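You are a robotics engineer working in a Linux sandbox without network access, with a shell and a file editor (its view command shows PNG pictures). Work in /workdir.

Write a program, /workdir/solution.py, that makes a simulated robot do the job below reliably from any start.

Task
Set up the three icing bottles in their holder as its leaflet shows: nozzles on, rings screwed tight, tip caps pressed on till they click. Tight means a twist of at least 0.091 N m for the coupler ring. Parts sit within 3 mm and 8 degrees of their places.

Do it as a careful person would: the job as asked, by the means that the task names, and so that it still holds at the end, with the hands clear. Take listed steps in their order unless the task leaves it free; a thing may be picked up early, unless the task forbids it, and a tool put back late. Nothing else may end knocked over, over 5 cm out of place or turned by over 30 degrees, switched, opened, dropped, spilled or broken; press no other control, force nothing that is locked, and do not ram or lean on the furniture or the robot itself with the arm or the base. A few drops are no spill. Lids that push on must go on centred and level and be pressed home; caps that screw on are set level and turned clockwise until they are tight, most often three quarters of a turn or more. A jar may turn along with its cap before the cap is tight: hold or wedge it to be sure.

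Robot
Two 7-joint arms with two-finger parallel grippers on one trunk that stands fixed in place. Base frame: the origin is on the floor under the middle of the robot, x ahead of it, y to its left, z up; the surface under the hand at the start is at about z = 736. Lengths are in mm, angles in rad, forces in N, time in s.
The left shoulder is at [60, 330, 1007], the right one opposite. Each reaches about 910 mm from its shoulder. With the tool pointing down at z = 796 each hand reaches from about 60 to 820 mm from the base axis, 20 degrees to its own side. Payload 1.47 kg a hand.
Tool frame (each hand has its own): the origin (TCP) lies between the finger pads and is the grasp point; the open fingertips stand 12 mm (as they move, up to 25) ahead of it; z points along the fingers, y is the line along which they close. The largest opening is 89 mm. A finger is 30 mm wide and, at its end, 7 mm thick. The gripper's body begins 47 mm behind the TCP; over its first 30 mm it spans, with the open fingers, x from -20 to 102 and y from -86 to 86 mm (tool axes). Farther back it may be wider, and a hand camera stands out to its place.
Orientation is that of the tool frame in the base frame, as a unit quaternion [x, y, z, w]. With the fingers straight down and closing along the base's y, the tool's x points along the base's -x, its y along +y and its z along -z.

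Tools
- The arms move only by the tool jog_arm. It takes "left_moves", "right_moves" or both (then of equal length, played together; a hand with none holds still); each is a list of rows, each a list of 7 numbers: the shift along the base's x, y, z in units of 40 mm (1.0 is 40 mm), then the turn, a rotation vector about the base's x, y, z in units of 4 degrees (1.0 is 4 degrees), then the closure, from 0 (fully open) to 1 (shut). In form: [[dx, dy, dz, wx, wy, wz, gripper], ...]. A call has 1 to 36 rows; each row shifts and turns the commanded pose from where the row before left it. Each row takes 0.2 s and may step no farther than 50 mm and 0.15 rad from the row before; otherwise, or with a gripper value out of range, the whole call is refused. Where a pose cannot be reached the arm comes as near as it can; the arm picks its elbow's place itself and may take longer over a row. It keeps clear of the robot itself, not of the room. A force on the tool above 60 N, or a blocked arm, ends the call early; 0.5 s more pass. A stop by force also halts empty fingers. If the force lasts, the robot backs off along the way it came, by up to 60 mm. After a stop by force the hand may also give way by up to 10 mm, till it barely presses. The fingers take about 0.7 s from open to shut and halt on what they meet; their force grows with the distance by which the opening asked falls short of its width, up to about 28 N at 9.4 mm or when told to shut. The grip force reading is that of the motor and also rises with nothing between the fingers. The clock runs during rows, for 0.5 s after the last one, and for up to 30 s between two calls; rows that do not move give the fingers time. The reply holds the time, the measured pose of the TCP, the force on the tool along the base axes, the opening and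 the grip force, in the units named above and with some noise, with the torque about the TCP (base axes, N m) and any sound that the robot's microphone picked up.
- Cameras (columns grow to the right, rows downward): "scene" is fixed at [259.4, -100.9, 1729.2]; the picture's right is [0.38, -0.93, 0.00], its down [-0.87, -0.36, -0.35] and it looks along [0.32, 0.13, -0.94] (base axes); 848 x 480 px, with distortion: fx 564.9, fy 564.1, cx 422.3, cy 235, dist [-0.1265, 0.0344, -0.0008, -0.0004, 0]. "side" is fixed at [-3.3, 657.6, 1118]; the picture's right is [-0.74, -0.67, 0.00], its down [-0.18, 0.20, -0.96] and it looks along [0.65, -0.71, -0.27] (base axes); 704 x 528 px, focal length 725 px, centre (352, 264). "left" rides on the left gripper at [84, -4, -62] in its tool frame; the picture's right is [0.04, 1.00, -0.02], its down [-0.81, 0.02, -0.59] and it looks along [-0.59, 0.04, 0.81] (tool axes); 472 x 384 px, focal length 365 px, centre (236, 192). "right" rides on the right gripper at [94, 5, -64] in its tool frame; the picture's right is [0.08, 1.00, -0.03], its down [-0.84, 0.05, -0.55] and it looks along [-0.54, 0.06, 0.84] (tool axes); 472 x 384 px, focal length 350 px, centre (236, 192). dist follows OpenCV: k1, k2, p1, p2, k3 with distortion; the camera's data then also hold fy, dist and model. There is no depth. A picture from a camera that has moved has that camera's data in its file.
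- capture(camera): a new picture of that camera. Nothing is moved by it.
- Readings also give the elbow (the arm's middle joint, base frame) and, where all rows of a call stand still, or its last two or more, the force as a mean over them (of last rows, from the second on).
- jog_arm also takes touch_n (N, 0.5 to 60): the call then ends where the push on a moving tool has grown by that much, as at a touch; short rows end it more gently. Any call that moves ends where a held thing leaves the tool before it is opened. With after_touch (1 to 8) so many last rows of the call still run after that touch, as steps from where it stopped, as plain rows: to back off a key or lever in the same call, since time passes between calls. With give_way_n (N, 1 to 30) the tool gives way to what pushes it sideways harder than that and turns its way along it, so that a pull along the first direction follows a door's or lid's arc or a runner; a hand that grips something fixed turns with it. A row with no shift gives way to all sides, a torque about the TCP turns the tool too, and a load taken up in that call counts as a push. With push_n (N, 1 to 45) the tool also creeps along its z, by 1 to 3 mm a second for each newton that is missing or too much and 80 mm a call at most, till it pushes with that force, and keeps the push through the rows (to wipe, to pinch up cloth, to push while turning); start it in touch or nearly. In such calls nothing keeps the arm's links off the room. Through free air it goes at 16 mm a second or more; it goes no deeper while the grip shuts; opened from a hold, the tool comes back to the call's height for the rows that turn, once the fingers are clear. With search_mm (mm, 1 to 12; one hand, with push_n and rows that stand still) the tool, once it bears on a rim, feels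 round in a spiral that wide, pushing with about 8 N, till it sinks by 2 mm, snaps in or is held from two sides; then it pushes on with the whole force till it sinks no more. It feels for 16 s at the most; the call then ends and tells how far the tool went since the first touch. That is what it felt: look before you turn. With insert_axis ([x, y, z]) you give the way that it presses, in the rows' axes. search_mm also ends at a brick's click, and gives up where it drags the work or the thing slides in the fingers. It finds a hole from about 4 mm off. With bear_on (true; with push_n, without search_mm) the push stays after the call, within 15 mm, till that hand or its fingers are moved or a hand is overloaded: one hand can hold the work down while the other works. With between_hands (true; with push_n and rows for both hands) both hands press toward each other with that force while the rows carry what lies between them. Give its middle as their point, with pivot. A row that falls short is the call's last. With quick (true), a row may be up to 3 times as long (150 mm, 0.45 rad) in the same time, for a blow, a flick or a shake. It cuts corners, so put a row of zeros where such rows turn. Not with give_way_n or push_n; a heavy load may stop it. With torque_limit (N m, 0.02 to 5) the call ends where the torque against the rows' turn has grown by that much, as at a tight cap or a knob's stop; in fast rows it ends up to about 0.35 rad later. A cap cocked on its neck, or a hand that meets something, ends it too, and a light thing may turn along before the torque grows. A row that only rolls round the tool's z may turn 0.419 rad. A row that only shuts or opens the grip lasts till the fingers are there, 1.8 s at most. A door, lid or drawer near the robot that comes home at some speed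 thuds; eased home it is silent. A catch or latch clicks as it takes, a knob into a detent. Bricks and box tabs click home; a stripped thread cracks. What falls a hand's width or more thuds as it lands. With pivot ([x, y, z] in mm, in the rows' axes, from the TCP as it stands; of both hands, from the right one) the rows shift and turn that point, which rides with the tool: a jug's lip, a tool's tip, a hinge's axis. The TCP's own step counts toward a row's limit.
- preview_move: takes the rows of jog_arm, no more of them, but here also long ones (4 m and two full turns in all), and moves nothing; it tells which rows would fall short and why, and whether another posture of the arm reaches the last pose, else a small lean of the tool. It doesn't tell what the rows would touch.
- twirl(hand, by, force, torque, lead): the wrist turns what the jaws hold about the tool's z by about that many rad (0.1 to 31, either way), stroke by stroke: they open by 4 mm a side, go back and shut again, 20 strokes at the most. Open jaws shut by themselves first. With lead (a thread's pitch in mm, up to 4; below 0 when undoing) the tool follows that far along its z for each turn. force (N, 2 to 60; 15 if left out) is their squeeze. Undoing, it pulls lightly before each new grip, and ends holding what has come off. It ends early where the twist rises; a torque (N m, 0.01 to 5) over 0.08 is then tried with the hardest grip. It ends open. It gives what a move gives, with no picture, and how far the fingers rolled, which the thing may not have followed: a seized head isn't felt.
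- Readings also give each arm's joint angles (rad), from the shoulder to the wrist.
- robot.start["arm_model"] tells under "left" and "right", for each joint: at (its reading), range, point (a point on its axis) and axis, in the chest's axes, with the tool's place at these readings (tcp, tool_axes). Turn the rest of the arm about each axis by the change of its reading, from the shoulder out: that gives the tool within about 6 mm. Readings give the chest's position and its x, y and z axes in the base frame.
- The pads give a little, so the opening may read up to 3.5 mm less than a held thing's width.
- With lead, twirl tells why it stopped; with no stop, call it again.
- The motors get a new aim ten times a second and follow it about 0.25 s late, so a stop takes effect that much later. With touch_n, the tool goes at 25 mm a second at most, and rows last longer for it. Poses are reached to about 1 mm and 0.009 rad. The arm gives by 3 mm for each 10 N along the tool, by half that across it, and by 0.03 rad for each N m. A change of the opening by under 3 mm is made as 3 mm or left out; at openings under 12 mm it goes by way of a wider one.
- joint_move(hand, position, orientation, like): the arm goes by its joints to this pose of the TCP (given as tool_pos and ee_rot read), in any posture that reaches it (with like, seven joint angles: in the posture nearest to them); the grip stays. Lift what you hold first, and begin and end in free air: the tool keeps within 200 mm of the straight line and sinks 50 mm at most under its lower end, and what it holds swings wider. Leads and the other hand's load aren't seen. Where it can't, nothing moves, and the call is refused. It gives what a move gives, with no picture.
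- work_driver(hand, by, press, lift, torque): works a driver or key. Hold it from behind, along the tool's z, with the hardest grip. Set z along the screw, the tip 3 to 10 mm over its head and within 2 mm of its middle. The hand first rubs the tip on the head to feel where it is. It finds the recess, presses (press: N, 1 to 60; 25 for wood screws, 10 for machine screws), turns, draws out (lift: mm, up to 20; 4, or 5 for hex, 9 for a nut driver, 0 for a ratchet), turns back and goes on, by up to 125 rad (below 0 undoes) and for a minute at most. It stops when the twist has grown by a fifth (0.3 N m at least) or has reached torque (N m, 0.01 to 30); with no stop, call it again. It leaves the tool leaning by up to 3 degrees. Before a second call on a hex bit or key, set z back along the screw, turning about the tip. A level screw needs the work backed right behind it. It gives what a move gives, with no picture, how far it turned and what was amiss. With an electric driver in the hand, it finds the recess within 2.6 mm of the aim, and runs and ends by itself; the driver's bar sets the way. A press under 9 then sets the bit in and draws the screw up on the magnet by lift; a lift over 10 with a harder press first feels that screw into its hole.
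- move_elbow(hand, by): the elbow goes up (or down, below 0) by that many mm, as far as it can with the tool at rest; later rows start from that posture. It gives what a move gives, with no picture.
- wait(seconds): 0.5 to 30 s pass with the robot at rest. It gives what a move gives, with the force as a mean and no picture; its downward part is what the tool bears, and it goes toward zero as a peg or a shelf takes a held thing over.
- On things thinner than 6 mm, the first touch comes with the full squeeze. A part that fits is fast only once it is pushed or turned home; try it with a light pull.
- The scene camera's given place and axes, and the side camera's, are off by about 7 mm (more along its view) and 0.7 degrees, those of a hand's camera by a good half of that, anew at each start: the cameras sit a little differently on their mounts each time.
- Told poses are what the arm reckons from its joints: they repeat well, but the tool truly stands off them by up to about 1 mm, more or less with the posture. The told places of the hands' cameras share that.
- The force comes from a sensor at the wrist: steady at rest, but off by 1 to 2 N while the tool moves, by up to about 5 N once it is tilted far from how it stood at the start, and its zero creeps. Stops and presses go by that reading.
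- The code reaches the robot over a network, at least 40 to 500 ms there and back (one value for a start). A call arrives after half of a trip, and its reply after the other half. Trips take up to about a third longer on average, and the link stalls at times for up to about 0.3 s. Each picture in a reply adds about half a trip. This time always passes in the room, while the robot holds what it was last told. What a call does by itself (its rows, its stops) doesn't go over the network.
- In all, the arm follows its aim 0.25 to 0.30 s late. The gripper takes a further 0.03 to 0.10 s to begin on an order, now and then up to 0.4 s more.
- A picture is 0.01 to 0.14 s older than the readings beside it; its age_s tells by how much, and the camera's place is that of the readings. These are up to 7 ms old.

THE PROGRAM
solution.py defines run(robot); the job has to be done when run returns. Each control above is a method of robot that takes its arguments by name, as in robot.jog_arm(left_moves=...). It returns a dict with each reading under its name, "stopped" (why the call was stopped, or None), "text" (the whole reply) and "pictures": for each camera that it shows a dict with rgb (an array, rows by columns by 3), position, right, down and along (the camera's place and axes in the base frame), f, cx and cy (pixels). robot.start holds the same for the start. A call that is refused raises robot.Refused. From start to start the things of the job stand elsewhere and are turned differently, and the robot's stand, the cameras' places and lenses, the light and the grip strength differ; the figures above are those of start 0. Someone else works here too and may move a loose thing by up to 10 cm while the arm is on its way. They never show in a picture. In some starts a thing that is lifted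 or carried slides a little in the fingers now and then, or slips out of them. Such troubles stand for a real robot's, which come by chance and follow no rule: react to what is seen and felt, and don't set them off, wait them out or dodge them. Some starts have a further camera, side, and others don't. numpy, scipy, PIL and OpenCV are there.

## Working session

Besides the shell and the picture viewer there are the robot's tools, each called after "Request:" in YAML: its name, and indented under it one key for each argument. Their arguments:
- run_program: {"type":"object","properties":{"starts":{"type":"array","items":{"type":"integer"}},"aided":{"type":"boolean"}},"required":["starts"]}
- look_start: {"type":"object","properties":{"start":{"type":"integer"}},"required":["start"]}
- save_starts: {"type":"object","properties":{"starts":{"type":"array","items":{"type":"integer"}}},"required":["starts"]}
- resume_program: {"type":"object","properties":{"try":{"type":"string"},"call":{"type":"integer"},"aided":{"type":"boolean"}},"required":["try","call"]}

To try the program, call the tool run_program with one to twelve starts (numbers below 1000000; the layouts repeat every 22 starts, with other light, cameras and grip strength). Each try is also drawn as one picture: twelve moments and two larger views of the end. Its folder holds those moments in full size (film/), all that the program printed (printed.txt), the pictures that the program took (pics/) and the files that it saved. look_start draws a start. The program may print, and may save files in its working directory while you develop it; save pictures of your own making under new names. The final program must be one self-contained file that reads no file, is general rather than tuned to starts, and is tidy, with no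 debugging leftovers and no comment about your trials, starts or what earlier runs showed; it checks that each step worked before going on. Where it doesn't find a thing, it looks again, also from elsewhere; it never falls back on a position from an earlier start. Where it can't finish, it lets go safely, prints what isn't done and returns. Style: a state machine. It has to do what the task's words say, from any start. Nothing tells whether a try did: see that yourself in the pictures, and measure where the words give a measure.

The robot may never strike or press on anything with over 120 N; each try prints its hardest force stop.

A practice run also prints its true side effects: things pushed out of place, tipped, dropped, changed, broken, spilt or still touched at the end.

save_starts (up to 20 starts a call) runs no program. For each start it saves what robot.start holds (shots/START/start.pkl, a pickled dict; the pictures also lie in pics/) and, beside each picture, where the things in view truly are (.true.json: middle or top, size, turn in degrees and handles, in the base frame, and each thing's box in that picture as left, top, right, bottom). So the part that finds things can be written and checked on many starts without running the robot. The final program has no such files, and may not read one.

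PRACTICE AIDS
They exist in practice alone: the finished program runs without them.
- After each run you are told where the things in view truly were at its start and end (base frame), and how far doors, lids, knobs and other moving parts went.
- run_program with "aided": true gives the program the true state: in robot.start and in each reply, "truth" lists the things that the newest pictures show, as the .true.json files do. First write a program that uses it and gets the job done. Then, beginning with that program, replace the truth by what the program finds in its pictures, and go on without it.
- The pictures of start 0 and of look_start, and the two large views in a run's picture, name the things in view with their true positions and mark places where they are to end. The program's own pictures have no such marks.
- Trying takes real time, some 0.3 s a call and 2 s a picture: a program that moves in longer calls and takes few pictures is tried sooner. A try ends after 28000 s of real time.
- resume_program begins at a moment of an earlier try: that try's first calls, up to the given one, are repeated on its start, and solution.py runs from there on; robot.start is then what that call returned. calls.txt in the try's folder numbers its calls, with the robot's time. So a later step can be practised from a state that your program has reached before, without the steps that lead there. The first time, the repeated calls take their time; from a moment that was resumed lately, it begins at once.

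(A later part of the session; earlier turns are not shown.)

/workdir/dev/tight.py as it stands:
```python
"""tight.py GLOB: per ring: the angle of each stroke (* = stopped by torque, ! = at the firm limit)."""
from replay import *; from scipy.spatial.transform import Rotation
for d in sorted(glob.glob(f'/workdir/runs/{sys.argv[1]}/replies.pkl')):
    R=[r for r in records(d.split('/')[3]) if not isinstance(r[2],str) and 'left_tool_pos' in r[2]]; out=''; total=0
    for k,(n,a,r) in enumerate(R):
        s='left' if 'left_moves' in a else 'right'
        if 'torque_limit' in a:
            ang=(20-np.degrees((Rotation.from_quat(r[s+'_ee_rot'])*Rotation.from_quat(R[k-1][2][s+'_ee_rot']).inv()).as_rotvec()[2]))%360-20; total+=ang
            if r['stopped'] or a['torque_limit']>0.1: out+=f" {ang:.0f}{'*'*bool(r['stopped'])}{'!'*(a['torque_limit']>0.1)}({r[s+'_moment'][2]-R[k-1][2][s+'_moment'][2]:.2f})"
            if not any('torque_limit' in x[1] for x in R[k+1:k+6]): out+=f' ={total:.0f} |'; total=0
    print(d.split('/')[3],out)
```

Request:
run_program:
  starts: [40,41,42,43,44,45,46,47,48,49,50,51]
  aided: true

```text
start 40: the program ran to its end; ended at 844 s after 491 calls; force stops 0; side effects: none; picture: runs/022_start40/film.png
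truly, at the start (base frame, mm): bottle holder middle [588.0, 12.0, 757.0], turned 118.0 degrees; green icing bottle middle [603.0, 404.0, 792.0], turned -123.0 degrees; star nozzle middle [737.0, -164.0, 747.0], turned 59.0 degrees; pink icing bottle middle [626.0, 288.0, 800.0], turned 14.0 degrees; writing nozzle middle [678.0, -269.0, 764.0], turned -73.0 degrees; blue icing bottle middle [698.0, 394.0, 792.0], turned -12.0 degrees; leaf nozzle middle [734.0, -235.0, 756.0], turned 145.0 degrees; coupler ring middle [619.0, -148.0, 755.0], turned -31.0 degrees; green tip cap middle [599.0, -355.0, 749.0], turned -171.0 degrees; coupler ring middle [646.0, -200.0, 755.0], turned -77.0 degrees; pink tip cap middle [530.0, -312.0, 756.0], turned 90.0 degrees; coupler ring middle [559.0, -270.0, 755.0], turned -4.0 degrees; blue tip cap middle [539.0, -165.0, 756.0], turned 142.0 degrees; nozzle board middle [618.0, -236.0, 743.0], turned -92.0 degrees; bottle board middle [625.0, 267.0, 744.0], turned -91.0 degrees; tea towel middle [462.0, -548.0, 760.0], its own corners [[597.0, -546.0, 741.0], [530.0, -491.0, 741.0], [328.0, -590.0, 741.0], [429.0, -561.0, 767.0]], 21% lying open
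truly, at the end (base frame, mm): bottle holder middle [588.0, 12.0, 757.0], turned 118.0 degrees; green icing bottle middle [622.0, -65.0, 800.0], turned -154.0 degrees; star nozzle middle [622.0, -65.0, 859.0], turned -140.0 degrees; pink icing bottle middle [582.0, 8.0, 800.0], turned -62.0 degrees; writing nozzle middle [582.0, 9.0, 859.0], turned -46.0 degrees; blue icing bottle middle [543.0, 82.0, 800.0], turned -63.0 degrees; leaf nozzle middle [543.0, 82.0, 859.0], turned -170.0 degrees; coupler ring middle [622.0, -65.0, 839.0], turned 76.0 degrees; green tip cap middle [622.0, -65.0, 870.0], turned -138.0 degrees; coupler ring middle [582.0, 8.0, 839.0], turned -130.0 degrees; pink tip cap middle [582.0, 9.0, 870.0], turned 103.0 degrees; coupler ring middle [543.0, 82.0, 839.0], turned -59.0 degrees; blue tip cap middle [543.0, 82.0, 870.0], turned 179.0 degrees; tea towel middle [462.0, -548.0, 760.0], its own corners [[597.0, -546.0, 741.0], [530.0, -491.0, 741.0], [328.0, -590.0, 741.0], [429.0, -561.0, 767.0]], 21% lying open; pink t-shirt middle [530.0, 622.0, 771.0], its own corners (two of the hem, then the upper outer ends) [[609.0, 621.0, 741.0], [537.0, 618.0, 741.0], [488.0, 724.0, 741.0], [579.0, 541.0, 741.0]], the middle of its top edge [448.0, 651.0, 745.0], 20% lying open
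Done: the three bottles stand in the holder with their nozzles, tight rings and clicked caps.

start 41: the program ran to its end; ended at 756 s after 454 calls; force stops 0; side effects: none; picture: runs/022_start41/film.png
truly, at the start (base frame, mm): bottle holder middle [645.0, 123.0, 756.0], turned 13.0 degrees; green icing bottle middle [605.0, 360.0, 797.0], turned -72.0 degrees; star nozzle middle [768.0, -40.0, 755.0], turned -129.0 degrees; pink icing bottle middle [650.0, 326.0, 797.0], turned 168.0 degrees; writing nozzle middle [598.0, -128.0, 763.0], turned -150.0 degrees; blue icing bottle middle [520.0, 327.0, 797.0], turned -16.0 degrees; leaf nozzle middle [718.0, -31.0, 763.0], turned 147.0 degrees; coupler ring middle [636.0, -113.0, 755.0], turned -69.0 degrees; green tip cap middle [686.0, -48.0, 757.0], turned 46.0 degrees; coupler ring middle [712.0, -142.0, 755.0], turned 175.0 degrees; pink tip cap middle [595.0, -198.0, 757.0], turned -167.0 degrees; coupler ring middle [659.0, -212.0, 755.0], turned -81.0 degrees; blue tip cap middle [610.0, -233.0, 757.0], turned -137.0 degrees; nozzle board middle [662.0, -143.0, 744.0], turned -70.0 degrees; tea towel middle [557.0, -464.0, 760.0], its own corners [[690.0, -442.0, 741.0], [616.0, -398.0, 741.0], [431.0, -526.0, 741.0], [526.0, -482.0, 768.0]], 21% lying open
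truly, at the end (base frame, mm): bottle holder middle [645.0, 123.0, 756.0], turned 13.0 degrees; green icing bottle middle [567.0, 112.0, 796.0], turned -79.0 degrees; star nozzle middle [567.0, 111.0, 852.0], turned -108.0 degrees; pink icing bottle middle [643.0, 129.0, 796.0], turned -170.0 degrees; writing nozzle middle [643.0, 129.0, 852.0], turned -139.0 degrees; blue icing bottle middle [720.0, 147.0, 796.0], turned 12.0 degrees; leaf nozzle middle [720.0, 147.0, 852.0], turned 158.0 degrees; coupler ring middle [567.0, 112.0, 833.0], turned -154.0 degrees; green tip cap middle [567.0, 111.0, 863.0], turned 68.0 degrees; coupler ring middle [643.0, 129.0, 833.0], turned 88.0 degrees; pink tip cap middle [643.0, 129.0, 863.0], turned -144.0 degrees; coupler ring middle [720.0, 147.0, 833.0], turned 171.0 degrees; blue tip cap middle [720.0, 147.0, 863.0], turned 166.0 degrees; tea towel middle [557.0, -464.0, 760.0], its own corners [[690.0, -442.0, 741.0], [616.0, -398.0, 741.0], [431.0, -526.0, 741.0], [526.0, -482.0, 768.0]], 21% lying open; pink t-shirt middle [447.0, 702.0, 772.0], its own corners (two of the hem, then the upper outer ends) [[525.0, 713.0, 741.0], [454.0, 699.0, 741.0], [390.0, 796.0, 741.0], [508.0, 630.0, 741.0]], the middle of its top edge [361.0, 718.0, 745.0], 20% lying open; bottle board middle [606.0, 383.0, 744.0], turned -53.0 degrees
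put_on: stopped (left hand): the held thing left the tool; the commanded pose is now the measured one
put_on: the pink bottle can't reach its place in this grip
put_on: the pink bottle can't reach its place in this grip
Done: the three bottles stand in the holder with their nozzles, tight rings and clicked caps.

start 42: the program ran to its end; ended at 664 s after 391 calls; force stops 0; side effects: none; picture: runs/022_start42/film.png
truly, at the start (base frame, mm): bottle holder middle [644.0, -53.0, 762.0], turned 6.0 degrees; blue icing bottle middle [595.0, 259.0, 806.0], turned -114.0 degrees; star nozzle middle [735.0, -373.0, 769.0], turned 22.0 degrees; green icing bottle middle [713.0, 223.0, 806.0], turned 108.0 degrees; writing nozzle middle [749.0, -243.0, 769.0], turned 149.0 degrees; pink icing bottle middle [758.0, 156.0, 806.0], turned -70.0 degrees; leaf nozzle middle [688.0, -361.0, 769.0], turned 159.0 degrees; coupler ring middle [575.0, -283.0, 760.0], turned -130.0 degrees; blue tip cap middle [727.0, -326.0, 762.0], turned 41.0 degrees; coupler ring middle [664.0, -264.0, 760.0], turned -20.0 degrees; green tip cap middle [607.0, -173.0, 762.0], turned 92.0 degrees; coupler ring middle [644.0, -327.0, 760.0], turned -8.0 degrees; pink tip cap middle [614.0, -256.0, 762.0], turned 109.0 degrees; nozzle board middle [664.0, -276.0, 748.0], turned -106.0 degrees; tea towel middle [532.0, -601.0, 764.0], its own corners [[666.0, -593.0, 745.0], [597.0, -542.0, 745.0], [400.0, -649.0, 745.0], [499.0, -615.0, 772.0]], 21% lying open
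truly, at the end (base frame, mm): bottle holder middle [644.0, -53.0, 762.0], turned 6.0 degrees; blue icing bottle middle [556.0, -55.0, 807.0], turned -86.0 degrees; star nozzle middle [555.0, -56.0, 869.0], turned 61.0 degrees; green icing bottle middle [643.0, -46.0, 807.0], turned -176.0 degrees; writing nozzle middle [642.0, -46.0, 869.0], turned 164.0 degrees; pink icing bottle middle [730.0, -37.0, 807.0], turned -86.0 degrees; leaf nozzle middle [730.0, -37.0, 869.0], turned -173.0 degrees; coupler ring middle [730.0, -37.0, 848.0], turned 127.0 degrees; blue tip cap middle [555.0, -56.0, 881.0], turned 71.0 degrees; coupler ring middle [643.0, -46.0, 848.0], turned -109.0 degrees; green tip cap middle [642.0, -46.0, 881.0], turned 96.0 degrees; coupler ring middle [556.0, -55.0, 848.0], turned -102.0 degrees; pink tip cap middle [730.0, -37.0, 881.0], turned 124.0 degrees; pink t-shirt middle [547.0, 571.0, 776.0], its own corners (two of the hem, then the upper outer ends) [[626.0, 573.0, 745.0], [554.0, 567.0, 745.0], [500.0, 670.0, 745.0], [600.0, 492.0, 745.0]], the middle of its top edge [463.0, 596.0, 749.0], 20% lying open; tea towel middle [532.0, -601.0, 764.0], its own corners [[666.0, -593.0, 745.0], [597.0, -542.0, 745.0], [400.0, -649.0, 745.0], [499.0, -615.0, 772.0]], 21% lying open
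Done: the three bottles stand in the holder with their nozzles, tight rings and clicked caps.

start 43: the program ran to its end; ended at 738 s after 453 calls; force stops 0; side effects: none; picture: runs/022_start43/film.png
truly, at the start (base frame, mm): bottle holder middle [599.0, -18.0, 754.0], turned -116.0 degrees; pink icing bottle middle [673.0, 188.0, 797.0], turned -78.0 degrees; star nozzle middle [831.0, -214.0, 762.0], turned -70.0 degrees; blue icing bottle middle [603.0, 379.0, 759.0], turned -75.0 degrees; writing nozzle middle [736.0, -383.0, 762.0], turned -93.0 degrees; green icing bottle middle [548.0, 349.0, 790.0], turned -95.0 degrees; leaf nozzle middle [826.0, -270.0, 762.0], turned -174.0 degrees; coupler ring middle [735.0, -227.0, 753.0], turned 112.0 degrees; pink tip cap middle [685.0, -263.0, 754.0], turned -84.0 degrees; coupler ring middle [639.0, -362.0, 753.0], turned -75.0 degrees; blue tip cap middle [656.0, -206.0, 754.0], turned -100.0 degrees; coupler ring middle [767.0, -318.0, 753.0], turned -99.0 degrees; green tip cap middle [722.0, -337.0, 754.0], turned -114.0 degrees; bottle board middle [631.0, 215.0, 740.0], turned -96.0 degrees; nozzle board middle [739.0, -287.0, 741.0], turned -95.0 degrees; tea towel middle [629.0, -613.0, 757.0], its own corners [[761.0, -585.0, 737.0], [685.0, -544.0, 737.0], [506.0, -681.0, 737.0], [599.0, -632.0, 764.0]], 21% lying open
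truly, at the end (base frame, mm): bottle holder middle [600.0, -18.0, 754.0], turned -116.0 degrees; pink icing bottle middle [644.0, 56.0, 798.0], turned -117.0 degrees; star nozzle middle [645.0, 55.0, 859.0], turned -39.0 degrees; blue icing bottle middle [606.0, -21.0, 798.0], turned -25.0 degrees; writing nozzle middle [606.0, -21.0, 859.0], turned -63.0 degrees; green icing bottle middle [570.0, -99.0, 798.0], turned -117.0 degrees; leaf nozzle middle [570.0, -99.0, 859.0], turned -159.0 degrees; coupler ring middle [570.0, -99.0, 839.0], turned -29.0 degrees; pink tip cap middle [645.0, 55.0, 871.0], turned -76.0 degrees; coupler ring middle [644.0, 56.0, 839.0], turned 164.0 degrees; blue tip cap middle [606.0, -21.0, 871.0], turned -78.0 degrees; coupler ring middle [606.0, -21.0, 839.0], turned 129.0 degrees; green tip cap middle [570.0, -99.0, 871.0], turned -77.0 degrees; pink t-shirt middle [464.0, 547.0, 768.0], its own corners (two of the hem, then the upper outer ends) [[542.0, 562.0, 738.0], [472.0, 544.0, 738.0], [403.0, 638.0, 738.0], [528.0, 478.0, 738.0]], the middle of its top edge [378.0, 559.0, 742.0], 20% lying open
Done: the three bottles stand in the holder with their nozzles, tight rings and clicked caps.

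start 44: the program ran to its end; ended at 737 s after 403 calls; force stops 0; side effects: none; picture: runs/022_start44/film.png
truly, at the start (base frame, mm): bottle holder middle [547.0, -21.0, 753.0], turned -142.0 degrees; pink icing bottle middle [531.0, 194.0, 796.0], turned 135.0 degrees; star nozzle middle [689.0, -184.0, 761.0], turned -117.0 degrees; blue icing bottle middle [712.0, 188.0, 796.0], turned -172.0 degrees; writing nozzle middle [707.0, -290.0, 761.0], turned 79.0 degrees; green icing bottle middle [565.0, 377.0, 788.0], turned -110.0 degrees; leaf nozzle middle [654.0, -229.0, 761.0], turned 161.0 degrees; coupler ring middle [618.0, -188.0, 752.0], turned -77.0 degrees; pink tip cap middle [541.0, -308.0, 754.0], turned 12.0 degrees; coupler ring middle [554.0, -171.0, 752.0], turned -177.0 degrees; blue tip cap middle [530.0, -276.0, 754.0], turned -91.0 degrees; coupler ring middle [632.0, -312.0, 752.0], turned -106.0 degrees; green tip cap middle [553.0, -345.0, 754.0], turned -124.0 degrees; nozzle board middle [607.0, -235.0, 740.0], turned -76.0 degrees; tea towel middle [479.0, -566.0, 756.0], its own corners [[614.0, -557.0, 737.0], [544.0, -506.0, 737.0], [348.0, -615.0, 737.0], [447.0, -580.0, 764.0]], 21% lying open; bottle board middle [613.0, 250.0, 740.0], turned -81.0 degrees
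truly, at the end (base frame, mm): bottle holder middle [547.0, -22.0, 753.0], turned -142.0 degrees; pink icing bottle middle [618.0, 24.0, 796.0], turned -144.0 degrees; star nozzle middle [618.0, 24.0, 856.0], turned -142.0 degrees; blue icing bottle middle [551.0, -28.0, 796.0], turned 127.0 degrees; writing nozzle middle [551.0, -28.0, 856.0], turned 168.0 degrees; green icing bottle middle [485.0, -79.0, 796.0], turned -53.0 degrees; leaf nozzle middle [485.0, -80.0, 856.0], turned 172.0 degrees; coupler ring middle [551.0, -28.0, 836.0], turned 35.0 degrees; pink tip cap middle [618.0, 24.0, 867.0], turned 96.0 degrees; coupler ring middle [485.0, -79.0, 836.0], turned -64.0 degrees; blue tip cap middle [551.0, -28.0, 867.0], turned -66.0 degrees; coupler ring middle [618.0, 24.0, 836.0], turned 31.0 degrees; green tip cap middle [485.0, -80.0, 867.0], turned -63.0 degrees; tea towel middle [479.0, -566.0, 756.0], its own corners [[614.0, -557.0, 737.0], [544.0, -506.0, 737.0], [348.0, -615.0, 737.0], [447.0, -580.0, 764.0]], 21% lying open; pink t-shirt middle [483.0, 606.0, 768.0], its own corners (two of the hem, then the upper outer ends) [[562.0, 609.0, 738.0], [490.0, 602.0, 737.0], [435.0, 705.0, 737.0], [536.0, 528.0, 737.0]], the middle of its top edge [399.0, 630.0, 741.0], 20% lying open
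Done: the three bottles stand in the holder with their nozzles, tight rings and clicked caps.

start 45: the program ran to its end; ended at 614 s after 377 calls; force stops 0; side effects: none; picture: runs/022_start45/film.png
truly, at the start (base frame, mm): bottle holder middle [585.0, -81.0, 762.0], turned 161.0 degrees; pink icing bottle middle [698.0, 172.0, 804.0], turned 174.0 degrees; star nozzle middle [681.0, -423.0, 768.0], turned 115.0 degrees; blue icing bottle middle [748.0, 57.0, 804.0], turned 10.0 degrees; writing nozzle middle [680.0, -520.0, 761.0], turned -19.0 degrees; green icing bottle middle [653.0, 65.0, 804.0], turned -123.0 degrees; leaf nozzle middle [649.0, -410.0, 768.0], turned 111.0 degrees; coupler ring middle [581.0, -364.0, 760.0], turned 128.0 degrees; pink tip cap middle [512.0, -521.0, 761.0], turned 61.0 degrees; coupler ring middle [574.0, -447.0, 760.0], turned -24.0 degrees; blue tip cap middle [523.0, -440.0, 761.0], turned -45.0 degrees; coupler ring middle [556.0, -505.0, 760.0], turned 28.0 degrees; green tip cap middle [535.0, -335.0, 761.0], turned -57.0 degrees; nozzle board middle [585.0, -450.0, 749.0], turned -109.0 degrees; tea towel middle [404.0, -707.0, 765.0], its own corners [[537.0, -723.0, 746.0], [479.0, -660.0, 746.0], [265.0, -730.0, 746.0], [369.0, -715.0, 772.0]], 21% lying open; bottle board middle [712.0, 116.0, 749.0], turned -86.0 degrees
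truly, at the end (base frame, mm): bottle holder middle [585.0, -81.0, 762.0], turned 161.0 degrees; pink icing bottle middle [661.0, -115.0, 804.0], turned 159.0 degrees; star nozzle middle [661.0, -114.0, 863.0], turned 157.0 degrees; blue icing bottle middle [583.0, -87.0, 804.0], turned -21.0 degrees; writing nozzle middle [583.0, -87.0, 863.0], turned 20.0 degrees; green icing bottle middle [504.0, -60.0, 804.0], turned -109.0 degrees; leaf nozzle middle [504.0, -60.0, 863.0], turned 152.0 degrees; coupler ring middle [583.0, -87.0, 843.0], turned 38.0 degrees; pink tip cap middle [661.0, -114.0, 874.0], turned 112.0 degrees; coupler ring middle [661.0, -115.0, 843.0], turned -114.0 degrees; blue tip cap middle [583.0, -87.0, 874.0], turned -4.0 degrees; coupler ring middle [504.0, -60.0, 843.0], turned -29.0 degrees; green tip cap middle [504.0, -60.0, 874.0], turned -28.0 degrees; nozzle board middle [585.0, -450.0, 749.0], turned -109.0 degrees; tea towel middle [404.0, -707.0, 765.0], its own corners [[537.0, -723.0, 746.0], [479.0, -660.0, 746.0], [265.0, -730.0, 746.0], [369.0, -715.0, 772.0]], 21% lying open; pink t-shirt middle [626.0, 444.0, 777.0], its own corners (two of the hem, then the upper outer ends) [[704.0, 432.0, 746.0], [632.0, 439.0, 746.0], [598.0, 550.0, 746.0], [664.0, 357.0, 746.0]], the middle of its top edge [548.0, 483.0, 750.0], 20% lying open
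Done: the three bottles stand in the holder with their nozzles, tight rings and clicked caps.

start 46: the program ran to its end; ended at 1355 s after 729 calls; force stops 0; side effects: none; picture: runs/022_start46/film.png
truly, at the start (base frame, mm): bottle holder middle [693.0, 21.0, 750.0], turned -142.0 degrees; blue icing bottle middle [720.0, 366.0, 794.0], turned -16.0 degrees; star nozzle middle [595.0, -342.0, 749.0], turned 33.0 degrees; green icing bottle middle [542.0, 370.0, 786.0], turned -20.0 degrees; writing nozzle middle [763.0, -215.0, 757.0], turned 27.0 degrees; pink icing bottle middle [752.0, 216.0, 794.0], turned 144.0 degrees; leaf nozzle middle [684.0, -154.0, 757.0], turned -11.0 degrees; coupler ring middle [732.0, -282.0, 748.0], turned 45.0 degrees; blue tip cap middle [597.0, -195.0, 750.0], turned 47.0 degrees; coupler ring middle [676.0, -223.0, 748.0], turned -85.0 degrees; green tip cap middle [728.0, -174.0, 750.0], turned -26.0 degrees; coupler ring middle [650.0, -292.0, 748.0], turned -152.0 degrees; pink tip cap middle [761.0, -384.0, 742.0], turned -117.0 degrees; nozzle board middle [653.0, -235.0, 736.0], turned -115.0 degrees; tea towel middle [465.0, -527.0, 752.0], its own corners [[599.0, -535.0, 733.0], [537.0, -475.0, 733.0], [328.0, -559.0, 733.0], [430.0, -537.0, 760.0]], 21% lying open; bottle board middle [722.0, 293.0, 736.0], turned -96.0 degrees
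truly, at the end (base frame, mm): bottle holder middle [693.0, 22.0, 750.0], turned -142.0 degrees; blue icing bottle middle [766.0, 68.0, 794.0], turned -54.0 degrees; star nozzle middle [766.0, 69.0, 855.0], turned 63.0 degrees; green icing bottle middle [698.0, 16.0, 794.0], turned 37.0 degrees; writing nozzle middle [699.0, 15.0, 855.0], turned 7.0 degrees; pink icing bottle middle [630.0, -37.0, 794.0], turned 126.0 degrees; leaf nozzle middle [631.0, -37.0, 855.0], turned 7.0 degrees; coupler ring middle [630.0, -37.0, 834.0], turned -123.0 degrees; blue tip cap middle [766.0, 69.0, 867.0], turned 59.0 degrees; coupler ring middle [698.0, 16.0, 834.0], turned 93.0 degrees; green tip cap middle [699.0, 15.0, 867.0], turned 76.0 degrees; coupler ring middle [766.0, 68.0, 834.0], turned 43.0 degrees; pink tip cap middle [631.0, -37.0, 867.0], turned -15.0 degrees; tea towel middle [465.0, -527.0, 752.0], its own corners [[599.0, -535.0, 733.0], [537.0, -475.0, 733.0], [328.0, -559.0, 733.0], [430.0, -537.0, 760.0]], 21% lying open
put_on: stopped in row 4 (right hand): the held thing left the tool; the commanded pose is now the measured one
nudge: the green cap could not be pushed aside
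take: the fingers met something on their way to the green cap
take: the fingers met something on their way to the green cap
take: the fingers met something on their way to the green cap
take: the fingers met something on their way to the green cap
take: the fingers met something on their way to the green cap
take: the fingers met something on their way to the green cap
Done: the three bottles stand in the holder with their nozzles, tight rings and clicked caps.

start 47: the program ran to its end; ended at 756 s after 412 calls; force stops 0; side effects: none; picture: runs/022_start47/film.png
truly, at the start (base frame, mm): bottle holder middle [613.0, 32.0, 753.0], turned 20.0 degrees; blue icing bottle middle [718.0, 258.0, 795.0], turned 142.0 degrees; star nozzle middle [601.0, -292.0, 760.0], turned -100.0 degrees; pink icing bottle middle [660.0, 295.0, 795.0], turned -162.0 degrees; writing nozzle middle [719.0, -291.0, 752.0], turned -43.0 degrees; green icing bottle middle [577.0, 440.0, 786.0], turned -172.0 degrees; leaf nozzle middle [655.0, -226.0, 760.0], turned -53.0 degrees; coupler ring middle [593.0, -193.0, 752.0], turned -56.0 degrees; blue tip cap middle [580.0, -134.0, 745.0], turned 51.0 degrees; coupler ring middle [619.0, -319.0, 752.0], turned 128.0 degrees; pink tip cap middle [727.0, -353.0, 745.0], turned 86.0 degrees; coupler ring middle [561.0, -371.0, 744.0], turned -67.0 degrees; green tip cap middle [542.0, -234.0, 754.0], turned 35.0 degrees; nozzle board middle [612.0, -256.0, 741.0], turned -101.0 degrees; tea towel middle [477.0, -550.0, 757.0], its own corners [[611.0, -544.0, 737.0], [543.0, -492.0, 737.0], [344.0, -596.0, 737.0], [444.0, -564.0, 764.0]], 21% lying open
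truly, at the end (base frame, mm): bottle holder middle [613.0, 32.0, 753.0], turned 20.0 degrees; blue icing bottle middle [535.0, 11.0, 794.0], turned 110.0 degrees; star nozzle middle [534.0, 11.0, 851.0], turned -10.0 degrees; pink icing bottle middle [611.0, 38.0, 794.0], turned -162.0 degrees; writing nozzle middle [611.0, 38.0, 851.0], turned -1.0 degrees; green icing bottle middle [686.0, 66.0, 794.0], turned -162.0 degrees; leaf nozzle middle [685.0, 66.0, 851.0], turned -35.0 degrees; coupler ring middle [535.0, 11.0, 832.0], turned 169.0 degrees; blue tip cap middle [534.0, 11.0, 862.0], turned 22.0 degrees; coupler ring middle [611.0, 38.0, 832.0], turned 4.0 degrees; pink tip cap middle [611.0, 38.0, 862.0], turned 128.0 degrees; coupler ring middle [686.0, 66.0, 832.0], turned -179.0 degrees; green tip cap middle [685.0, 66.0, 862.0], turned 48.0 degrees; tea towel middle [477.0, -550.0, 757.0], its own corners [[611.0, -544.0, 737.0], [543.0, -492.0, 737.0], [344.0, -596.0, 737.0], [444.0, -564.0, 764.0]], 21% lying open; pink t-shirt middle [509.0, 621.0, 768.0], its own corners (two of the hem, then the upper outer ends) [[589.0, 623.0, 738.0], [516.0, 617.0, 738.0], [464.0, 722.0, 738.0], [561.0, 542.0, 738.0]], the middle of its top edge [426.0, 648.0, 741.0], 20% lying open; nozzle board middle [612.0, -256.0, 741.0], turned -101.0 degrees
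Done: the three bottles stand in the holder with their nozzles, tight rings and clicked caps.

start 48: the program ran to its end; ended at 1016 s after 473 calls; force stops 0; side effects: none; picture: runs/022_start48/film.png
truly, at the start (base frame, mm): bottle holder middle [603.0, 14.0, 753.0], turned 147.0 degrees; pink icing bottle middle [809.0, 175.0, 796.0], turned 132.0 degrees; star nozzle middle [712.0, -373.0, 760.0], turned -93.0 degrees; blue icing bottle middle [763.0, 270.0, 796.0], turned 43.0 degrees; writing nozzle middle [578.0, -270.0, 760.0], turned -147.0 degrees; green icing bottle middle [536.0, 267.0, 788.0], turned 19.0 degrees; leaf nozzle middle [581.0, -369.0, 760.0], turned -151.0 degrees; coupler ring middle [644.0, -243.0, 751.0], turned 19.0 degrees; pink tip cap middle [618.0, -174.0, 745.0], turned 65.0 degrees; coupler ring middle [578.0, -186.0, 751.0], turned -118.0 degrees; blue tip cap middle [697.0, -278.0, 753.0], turned 145.0 degrees; coupler ring middle [678.0, -388.0, 751.0], turned 163.0 degrees; green tip cap middle [516.0, -205.0, 747.0], turned -112.0 degrees; nozzle board middle [642.0, -301.0, 740.0], turned -101.0 degrees; tea towel middle [475.0, -571.0, 756.0], its own corners [[610.0, -573.0, 737.0], [545.0, -517.0, 737.0], [340.0, -610.0, 737.0], [441.0, -583.0, 763.0]], 21% lying open
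truly, at the end (base frame, mm): bottle holder middle [603.0, 14.0, 753.0], turned 147.0 degrees; pink icing bottle middle [669.0, -38.0, 796.0], turned 146.0 degrees; star nozzle middle [668.0, -38.0, 855.0], turned -79.0 degrees; blue icing bottle middle [600.0, 8.0, 796.0], turned 57.0 degrees; writing nozzle middle [601.0, 8.0, 855.0], turned -124.0 degrees; green icing bottle middle [530.0, 53.0, 796.0], turned -33.0 degrees; leaf nozzle middle [531.0, 53.0, 855.0], turned -116.0 degrees; coupler ring middle [530.0, 53.0, 835.0], turned 169.0 degrees; pink tip cap middle [668.0, -38.0, 866.0], turned 42.0 degrees; coupler ring middle [669.0, -38.0, 835.0], turned 28.0 degrees; blue tip cap middle [601.0, 8.0, 866.0], turned 169.0 degrees; coupler ring middle [600.0, 8.0, 835.0], turned -38.0 degrees; green tip cap middle [531.0, 53.0, 866.0], turned -132.0 degrees; tea towel middle [475.0, -571.0, 756.0], its own corners [[610.0, -573.0, 737.0], [545.0, -517.0, 737.0], [340.0, -610.0, 737.0], [441.0, -583.0, 763.0]], 21% lying open; pink t-shirt middle [571.0, 596.0, 768.0], its own corners (two of the hem, then the upper outer ends) [[650.0, 593.0, 737.0], [577.0, 592.0, 737.0], [531.0, 699.0, 737.0], [618.0, 515.0, 737.0]], the middle of its top edge [489.0, 627.0, 741.0], 20% lying open
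Done: the three bottles stand in the holder with their nozzles, tight rings and clicked caps.

start 49: the program ran to its end; ended at 791 s after 422 calls; force stops 0; side effects: none; picture: runs/022_start49/film.png
truly, at the start (base frame, mm): bottle holder middle [618.0, 20.0, 748.0], turned 3.0 degrees; pink icing bottle middle [697.0, 347.0, 791.0], turned 18.0 degrees; star nozzle middle [568.0, -389.0, 747.0], turned -83.0 degrees; blue icing bottle middle [739.0, 292.0, 791.0], turned -132.0 degrees; writing nozzle middle [683.0, -310.0, 754.0], turned 13.0 degrees; green icing bottle middle [565.0, 369.0, 791.0], turned 29.0 degrees; leaf nozzle middle [723.0, -171.0, 754.0], turned 179.0 degrees; coupler ring middle [758.0, -273.0, 738.0], turned 165.0 degrees; pink tip cap middle [565.0, -279.0, 747.0], turned -159.0 degrees; coupler ring middle [560.0, -211.0, 746.0], turned 41.0 degrees; blue tip cap middle [584.0, -182.0, 747.0], turned -125.0 degrees; coupler ring middle [647.0, -260.0, 746.0], turned -109.0 degrees; green tip cap middle [708.0, -386.0, 740.0], turned 168.0 degrees; nozzle board middle [639.0, -255.0, 734.0], turned -84.0 degrees; bottle board middle [637.0, 295.0, 735.0], turned -90.0 degrees; tea towel middle [524.0, -598.0, 751.0], its own corners [[658.0, -584.0, 731.0], [587.0, -536.0, 731.0], [394.0, -652.0, 731.0], [492.0, -614.0, 758.0]], 21% lying open
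truly, at the end (base frame, mm): bottle holder middle [617.0, 20.0, 748.0], turned 3.0 degrees; pink icing bottle middle [533.0, 23.0, 791.0], turned 3.0 degrees; star nozzle middle [533.0, 22.0, 850.0], turned -142.0 degrees; blue icing bottle middle [617.0, 28.0, 791.0], turned -90.0 degrees; writing nozzle middle [618.0, 28.0, 850.0], turned 35.0 degrees; green icing bottle middle [701.0, 31.0, 791.0], turned 0.0 degrees; leaf nozzle middle [700.0, 32.0, 850.0], turned -171.0 degrees; coupler ring middle [533.0, 23.0, 830.0], turned 46.0 degrees; pink tip cap middle [533.0, 22.0, 861.0], turned -132.0 degrees; coupler ring middle [617.0, 28.0, 830.0], turned -178.0 degrees; blue tip cap middle [618.0, 28.0, 861.0], turned -100.0 degrees; coupler ring middle [701.0, 31.0, 830.0], turned 45.0 degrees; green tip cap middle [700.0, 32.0, 861.0], turned -154.0 degrees; pink t-shirt middle [484.0, 573.0, 762.0], its own corners (two of the hem, then the upper outer ends) [[563.0, 579.0, 732.0], [491.0, 570.0, 732.0], [433.0, 670.0, 731.0], [541.0, 497.0, 731.0]], the middle of its top edge [400.0, 594.0, 735.0], 20% lying open; tea towel middle [524.0, -598.0, 751.0], its own corners [[658.0, -584.0, 731.0], [587.0, -536.0, 731.0], [394.0, -652.0, 731.0], [492.0, -614.0, 758.0]], 21% lying open
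take: the white ring is not where it was
Done: the three bottles stand in the holder with their nozzles, tight rings and clicked caps.

start 50: the program ran to its end; ended at 826 s after 432 calls; force stops 0; side effects: none; picture: runs/022_start50/film.png
truly, at the start (base frame, mm): bottle holder middle [665.0, 162.0, 762.0], turned 22.0 degrees; blue icing bottle middle [602.0, 320.0, 803.0], turned -101.0 degrees; star nozzle middle [728.0, -70.0, 769.0], turned -69.0 degrees; pink icing bottle middle [625.0, 444.0, 803.0], turned 118.0 degrees; writing nozzle middle [630.0, -214.0, 769.0], turned -149.0 degrees; green icing bottle middle [747.0, 480.0, 803.0], turned 38.0 degrees; leaf nozzle middle [756.0, -88.0, 769.0], turned 14.0 degrees; coupler ring middle [748.0, -244.0, 761.0], turned 10.0 degrees; blue tip cap middle [652.0, -85.0, 762.0], turned -110.0 degrees; coupler ring middle [585.0, -109.0, 761.0], turned 0.0 degrees; pink tip cap middle [622.0, -42.0, 762.0], turned -1.0 degrees; coupler ring middle [657.0, -196.0, 761.0], turned 150.0 degrees; green tip cap middle [725.0, -227.0, 762.0], turned -108.0 degrees; nozzle board middle [667.0, -146.0, 750.0], turned -104.0 degrees; tea towel middle [541.0, -447.0, 766.0], its own corners [[676.0, -437.0, 747.0], [606.0, -386.0, 747.0], [410.0, -496.0, 747.0], [509.0, -461.0, 773.0]], 21% lying open
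truly, at the end (base frame, mm): bottle holder middle [667.0, 162.0, 762.0], turned 20.0 degrees; blue icing bottle middle [590.0, 142.0, 803.0], turned -72.0 degrees; star nozzle middle [590.0, 142.0, 859.0], turned -6.0 degrees; pink icing bottle middle [665.0, 168.0, 803.0], turned 109.0 degrees; writing nozzle middle [664.0, 167.0, 859.0], turned 1.0 degrees; green icing bottle middle [740.0, 194.0, 803.0], turned 20.0 degrees; leaf nozzle middle [740.0, 194.0, 859.0], turned 31.0 degrees; coupler ring middle [665.0, 168.0, 840.0], turned -62.0 degrees; blue tip cap middle [590.0, 142.0, 870.0], turned -101.0 degrees; coupler ring middle [590.0, 142.0, 840.0], turned -86.0 degrees; pink tip cap middle [664.0, 167.0, 870.0], turned 29.0 degrees; coupler ring middle [740.0, 194.0, 840.0], turned 67.0 degrees; green tip cap middle [740.0, 194.0, 870.0], turned -90.0 degrees; tea towel middle [541.0, -447.0, 766.0], its own corners [[676.0, -437.0, 747.0], [606.0, -386.0, 747.0], [410.0, -496.0, 747.0], [509.0, -461.0, 773.0]], 21% lying open
Done: the three bottles stand in the holder with their nozzles, tight rings and clicked caps.

start 51: the program ran to its end; ended at 808 s after 452 calls; force stops 0; side effects: none; picture: runs/022_start51/film.png
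truly, at the start (base frame, mm): bottle holder middle [634.0, 88.0, 755.0], turned -88.0 degrees; blue icing bottle middle [701.0, 292.0, 796.0], turned -33.0 degrees; star nozzle middle [764.0, -164.0, 763.0], turned 25.0 degrees; green icing bottle middle [452.0, 325.0, 789.0], turned -18.0 degrees; writing nozzle middle [767.0, -209.0, 763.0], turned 124.0 degrees; pink icing bottle middle [673.0, 464.0, 789.0], turned -33.0 degrees; leaf nozzle middle [799.0, -68.0, 755.0], turned -2.0 degrees; coupler ring middle [706.0, -93.0, 746.0], turned -158.0 degrees; blue tip cap middle [646.0, -100.0, 748.0], turned 92.0 degrees; coupler ring middle [712.0, -213.0, 755.0], turned 168.0 degrees; green tip cap middle [734.0, -277.0, 756.0], turned -98.0 degrees; coupler ring middle [829.0, -265.0, 755.0], turned -166.0 degrees; pink tip cap middle [722.0, -304.0, 756.0], turned 95.0 degrees; nozzle board middle [734.0, -217.0, 743.0], turned -77.0 degrees; tea towel middle [676.0, -523.0, 759.0], its own corners [[805.0, -483.0, 740.0], [725.0, -450.0, 740.0], [560.0, -603.0, 740.0], [648.0, -546.0, 766.0]], 21% lying open; bottle board middle [643.0, 336.0, 743.0], turned -81.0 degrees
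truly, at the end (base frame, mm): bottle holder middle [636.0, 88.0, 755.0], turned -89.0 degrees; blue icing bottle middle [642.0, 168.0, 796.0], turned -89.0 degrees; star nozzle middle [642.0, 168.0, 853.0], turned 82.0 degrees; green icing bottle middle [643.0, 89.0, 796.0], turned 1.0 degrees; writing nozzle middle [643.0, 89.0, 853.0], turned 145.0 degrees; pink icing bottle middle [645.0, 8.0, 796.0], turned -179.0 degrees; leaf nozzle middle [645.0, 9.0, 853.0], turned 6.0 degrees; coupler ring middle [643.0, 89.0, 834.0], turned -114.0 degrees; blue tip cap middle [642.0, 168.0, 864.0], turned 79.0 degrees; coupler ring middle [642.0, 168.0, 834.0], turned -67.0 degrees; green tip cap middle [643.0, 89.0, 864.0], turned -68.0 degrees; coupler ring middle [645.0, 8.0, 834.0], turned -77.0 degrees; pink tip cap middle [645.0, 9.0, 864.0], turned 134.0 degrees; pink t-shirt middle [400.0, 615.0, 771.0], its own corners (two of the hem, then the upper outer ends) [[476.0, 637.0, 740.0], [408.0, 613.0, 740.0], [330.0, 700.0, 740.0], [470.0, 552.0, 740.0]], the middle of its top edge [313.0, 619.0, 744.0], 20% lying open
Done: the three bottles stand in the holder with their nozzles, tight rings and clicked caps.
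```

```bash
cd /workdir/dev; ls; cat af.sh seg.sh lg.sh; python3 tight.py '022*' | tail -40
```

```text
af.sh
asides.py
build.py
cache
cache.py
ccache.py
common.py
debug.py
e1.py
e2.py
e3.py
e4.py
e5.py
e6.py
ecommon.py
ed.py
hist.py
jcommon.py
joints.py
lcommon.py
leaf0.py
lg.sh
loads.py
look1.py
pics.py
rel.py
replay.py
rows.py
scores.py
seg.sh
shape1.py
shape2.py
slides.py
sol.py
src
state.py
stress.py
t10.py
t11.py
t12.py
t13.py
t14.py
t15.py
t16.py
t17.py
t18.py
t19.py
t2.py
t20.py
t21.py
t22.py
t23.py
t24.py
t25.py
t26.py
t27.py
t28.py
t29.py
t3.py
t30.py
t31.py
t32.py
t33.py
t34.py
t35.py
t36.py
t4.py
t5.py
t6.py
t7.py
t8.py
t9.py
t_chain.py
t_hint.py
t_holder.py
t_parts.py
t_rel.py
t_scene.py
tight.py
vis0.py
xlib.py
#!/bin/bash
# af.sh RUN pattern lines: log after first match, without tracks of checks
grep -m1 -A${3:-30} "$2" /workdir/runs/$1/log.txt | grep -vE "RECOVER|stereo| cpu |SEARCH" | sed -E 's/ +/ /g; s/\[ /[/g; s/^\[[0-9]+ //' | cut -c1-130
#!/bin/bash
# seg.sh RUN lo hi: log lines between call numbers
awk -F'[#\\]]' -v a=$2 -v b=$3 '$2>=a && $2<=b' /workdir/runs/$1/log.txt | sed -E 's/ +/ /g; s/\[ /[/g' | cut -c1-170
#!/bin/bash
# lg.sh RUN [before] [after] [max]: lines around setbacks
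grep -m ${4:-4} -B ${2:-5} -A ${3:-5} '>>> [a-z]' /workdir/runs/$1/log.txt | sed -E 's/ +/ /g; s/\[ /[/g' | cut -c1-170
022_start40  195*(-0.02) 2*!(0.00) =477 | 194*(-0.02) 3*!(-0.01) =477 | 193*(-0.02) 3*!(0.00) =477 |
022_start41  175*(-0.05) 16*!(0.02) =471 | 184*(-0.02) 7*!(-0.01) =471 | 182*(-0.08) 8*!(0.13) =471 |
022_start42  117*(-0.03) 5*!(0.03) =482 | 197*(-0.08) 6*!(0.01) =484 | 202*(-0.02) 8*!(-0.02) =491 |
022_start43  237*(-0.03) 4*!(0.00) =521 | 233*(-0.03) 8*!(-0.03) =522 | 235*(-0.08) 7*!(0.00) =522 |
022_start44  59*(0.00) 4*!(-0.01) =624 | 55*(-0.05) 7*!(-0.02) =624 | 62*(-0.01) 3*!(-0.01) =625 |
022_start45  190*(-0.10) 12*!(0.01) =482 | 190*(-0.05) 12*!(0.02) =483 | 194*(-0.04) 8*!(0.09) =482 |
022_start46  72*(-0.04) 5*!(0.02) =558 | 77*(-0.01) 2*!(-0.01) =559 | 266*(-0.05) 12*!(0.06) =557 |
022_start47  224*(-0.08) 20*!(0.01) =524 | 228*(-0.06) 10*!(0.10) =518 | 221*(-0.07) 20*!(0.00) =521 |
022_start48  30*(-0.01) 3*!(0.00) =593 | 22*(-0.02) 15*!(0.01) =597 | 22*(0.00) 7*!(0.10) =590 |
022_start49  17*(-0.02) 13*!(0.04) =871 | 97*(-0.03) 17*!(0.00) =594 | 18*(-0.02) 15*!(0.13) =594 |
022_start50  188*(0.00) 2*!(-0.01) =470 | 182*(-0.02) 6*!(-0.01) =468 | 187*(0.02) 1*!(0.00) =468 |
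022_start51  96*(0.02) 11*!(0.00) =668 | 70*(-0.09) 10*!(0.10) =641 | 64*(-0.06) 24*!(-0.01) =648 |
```

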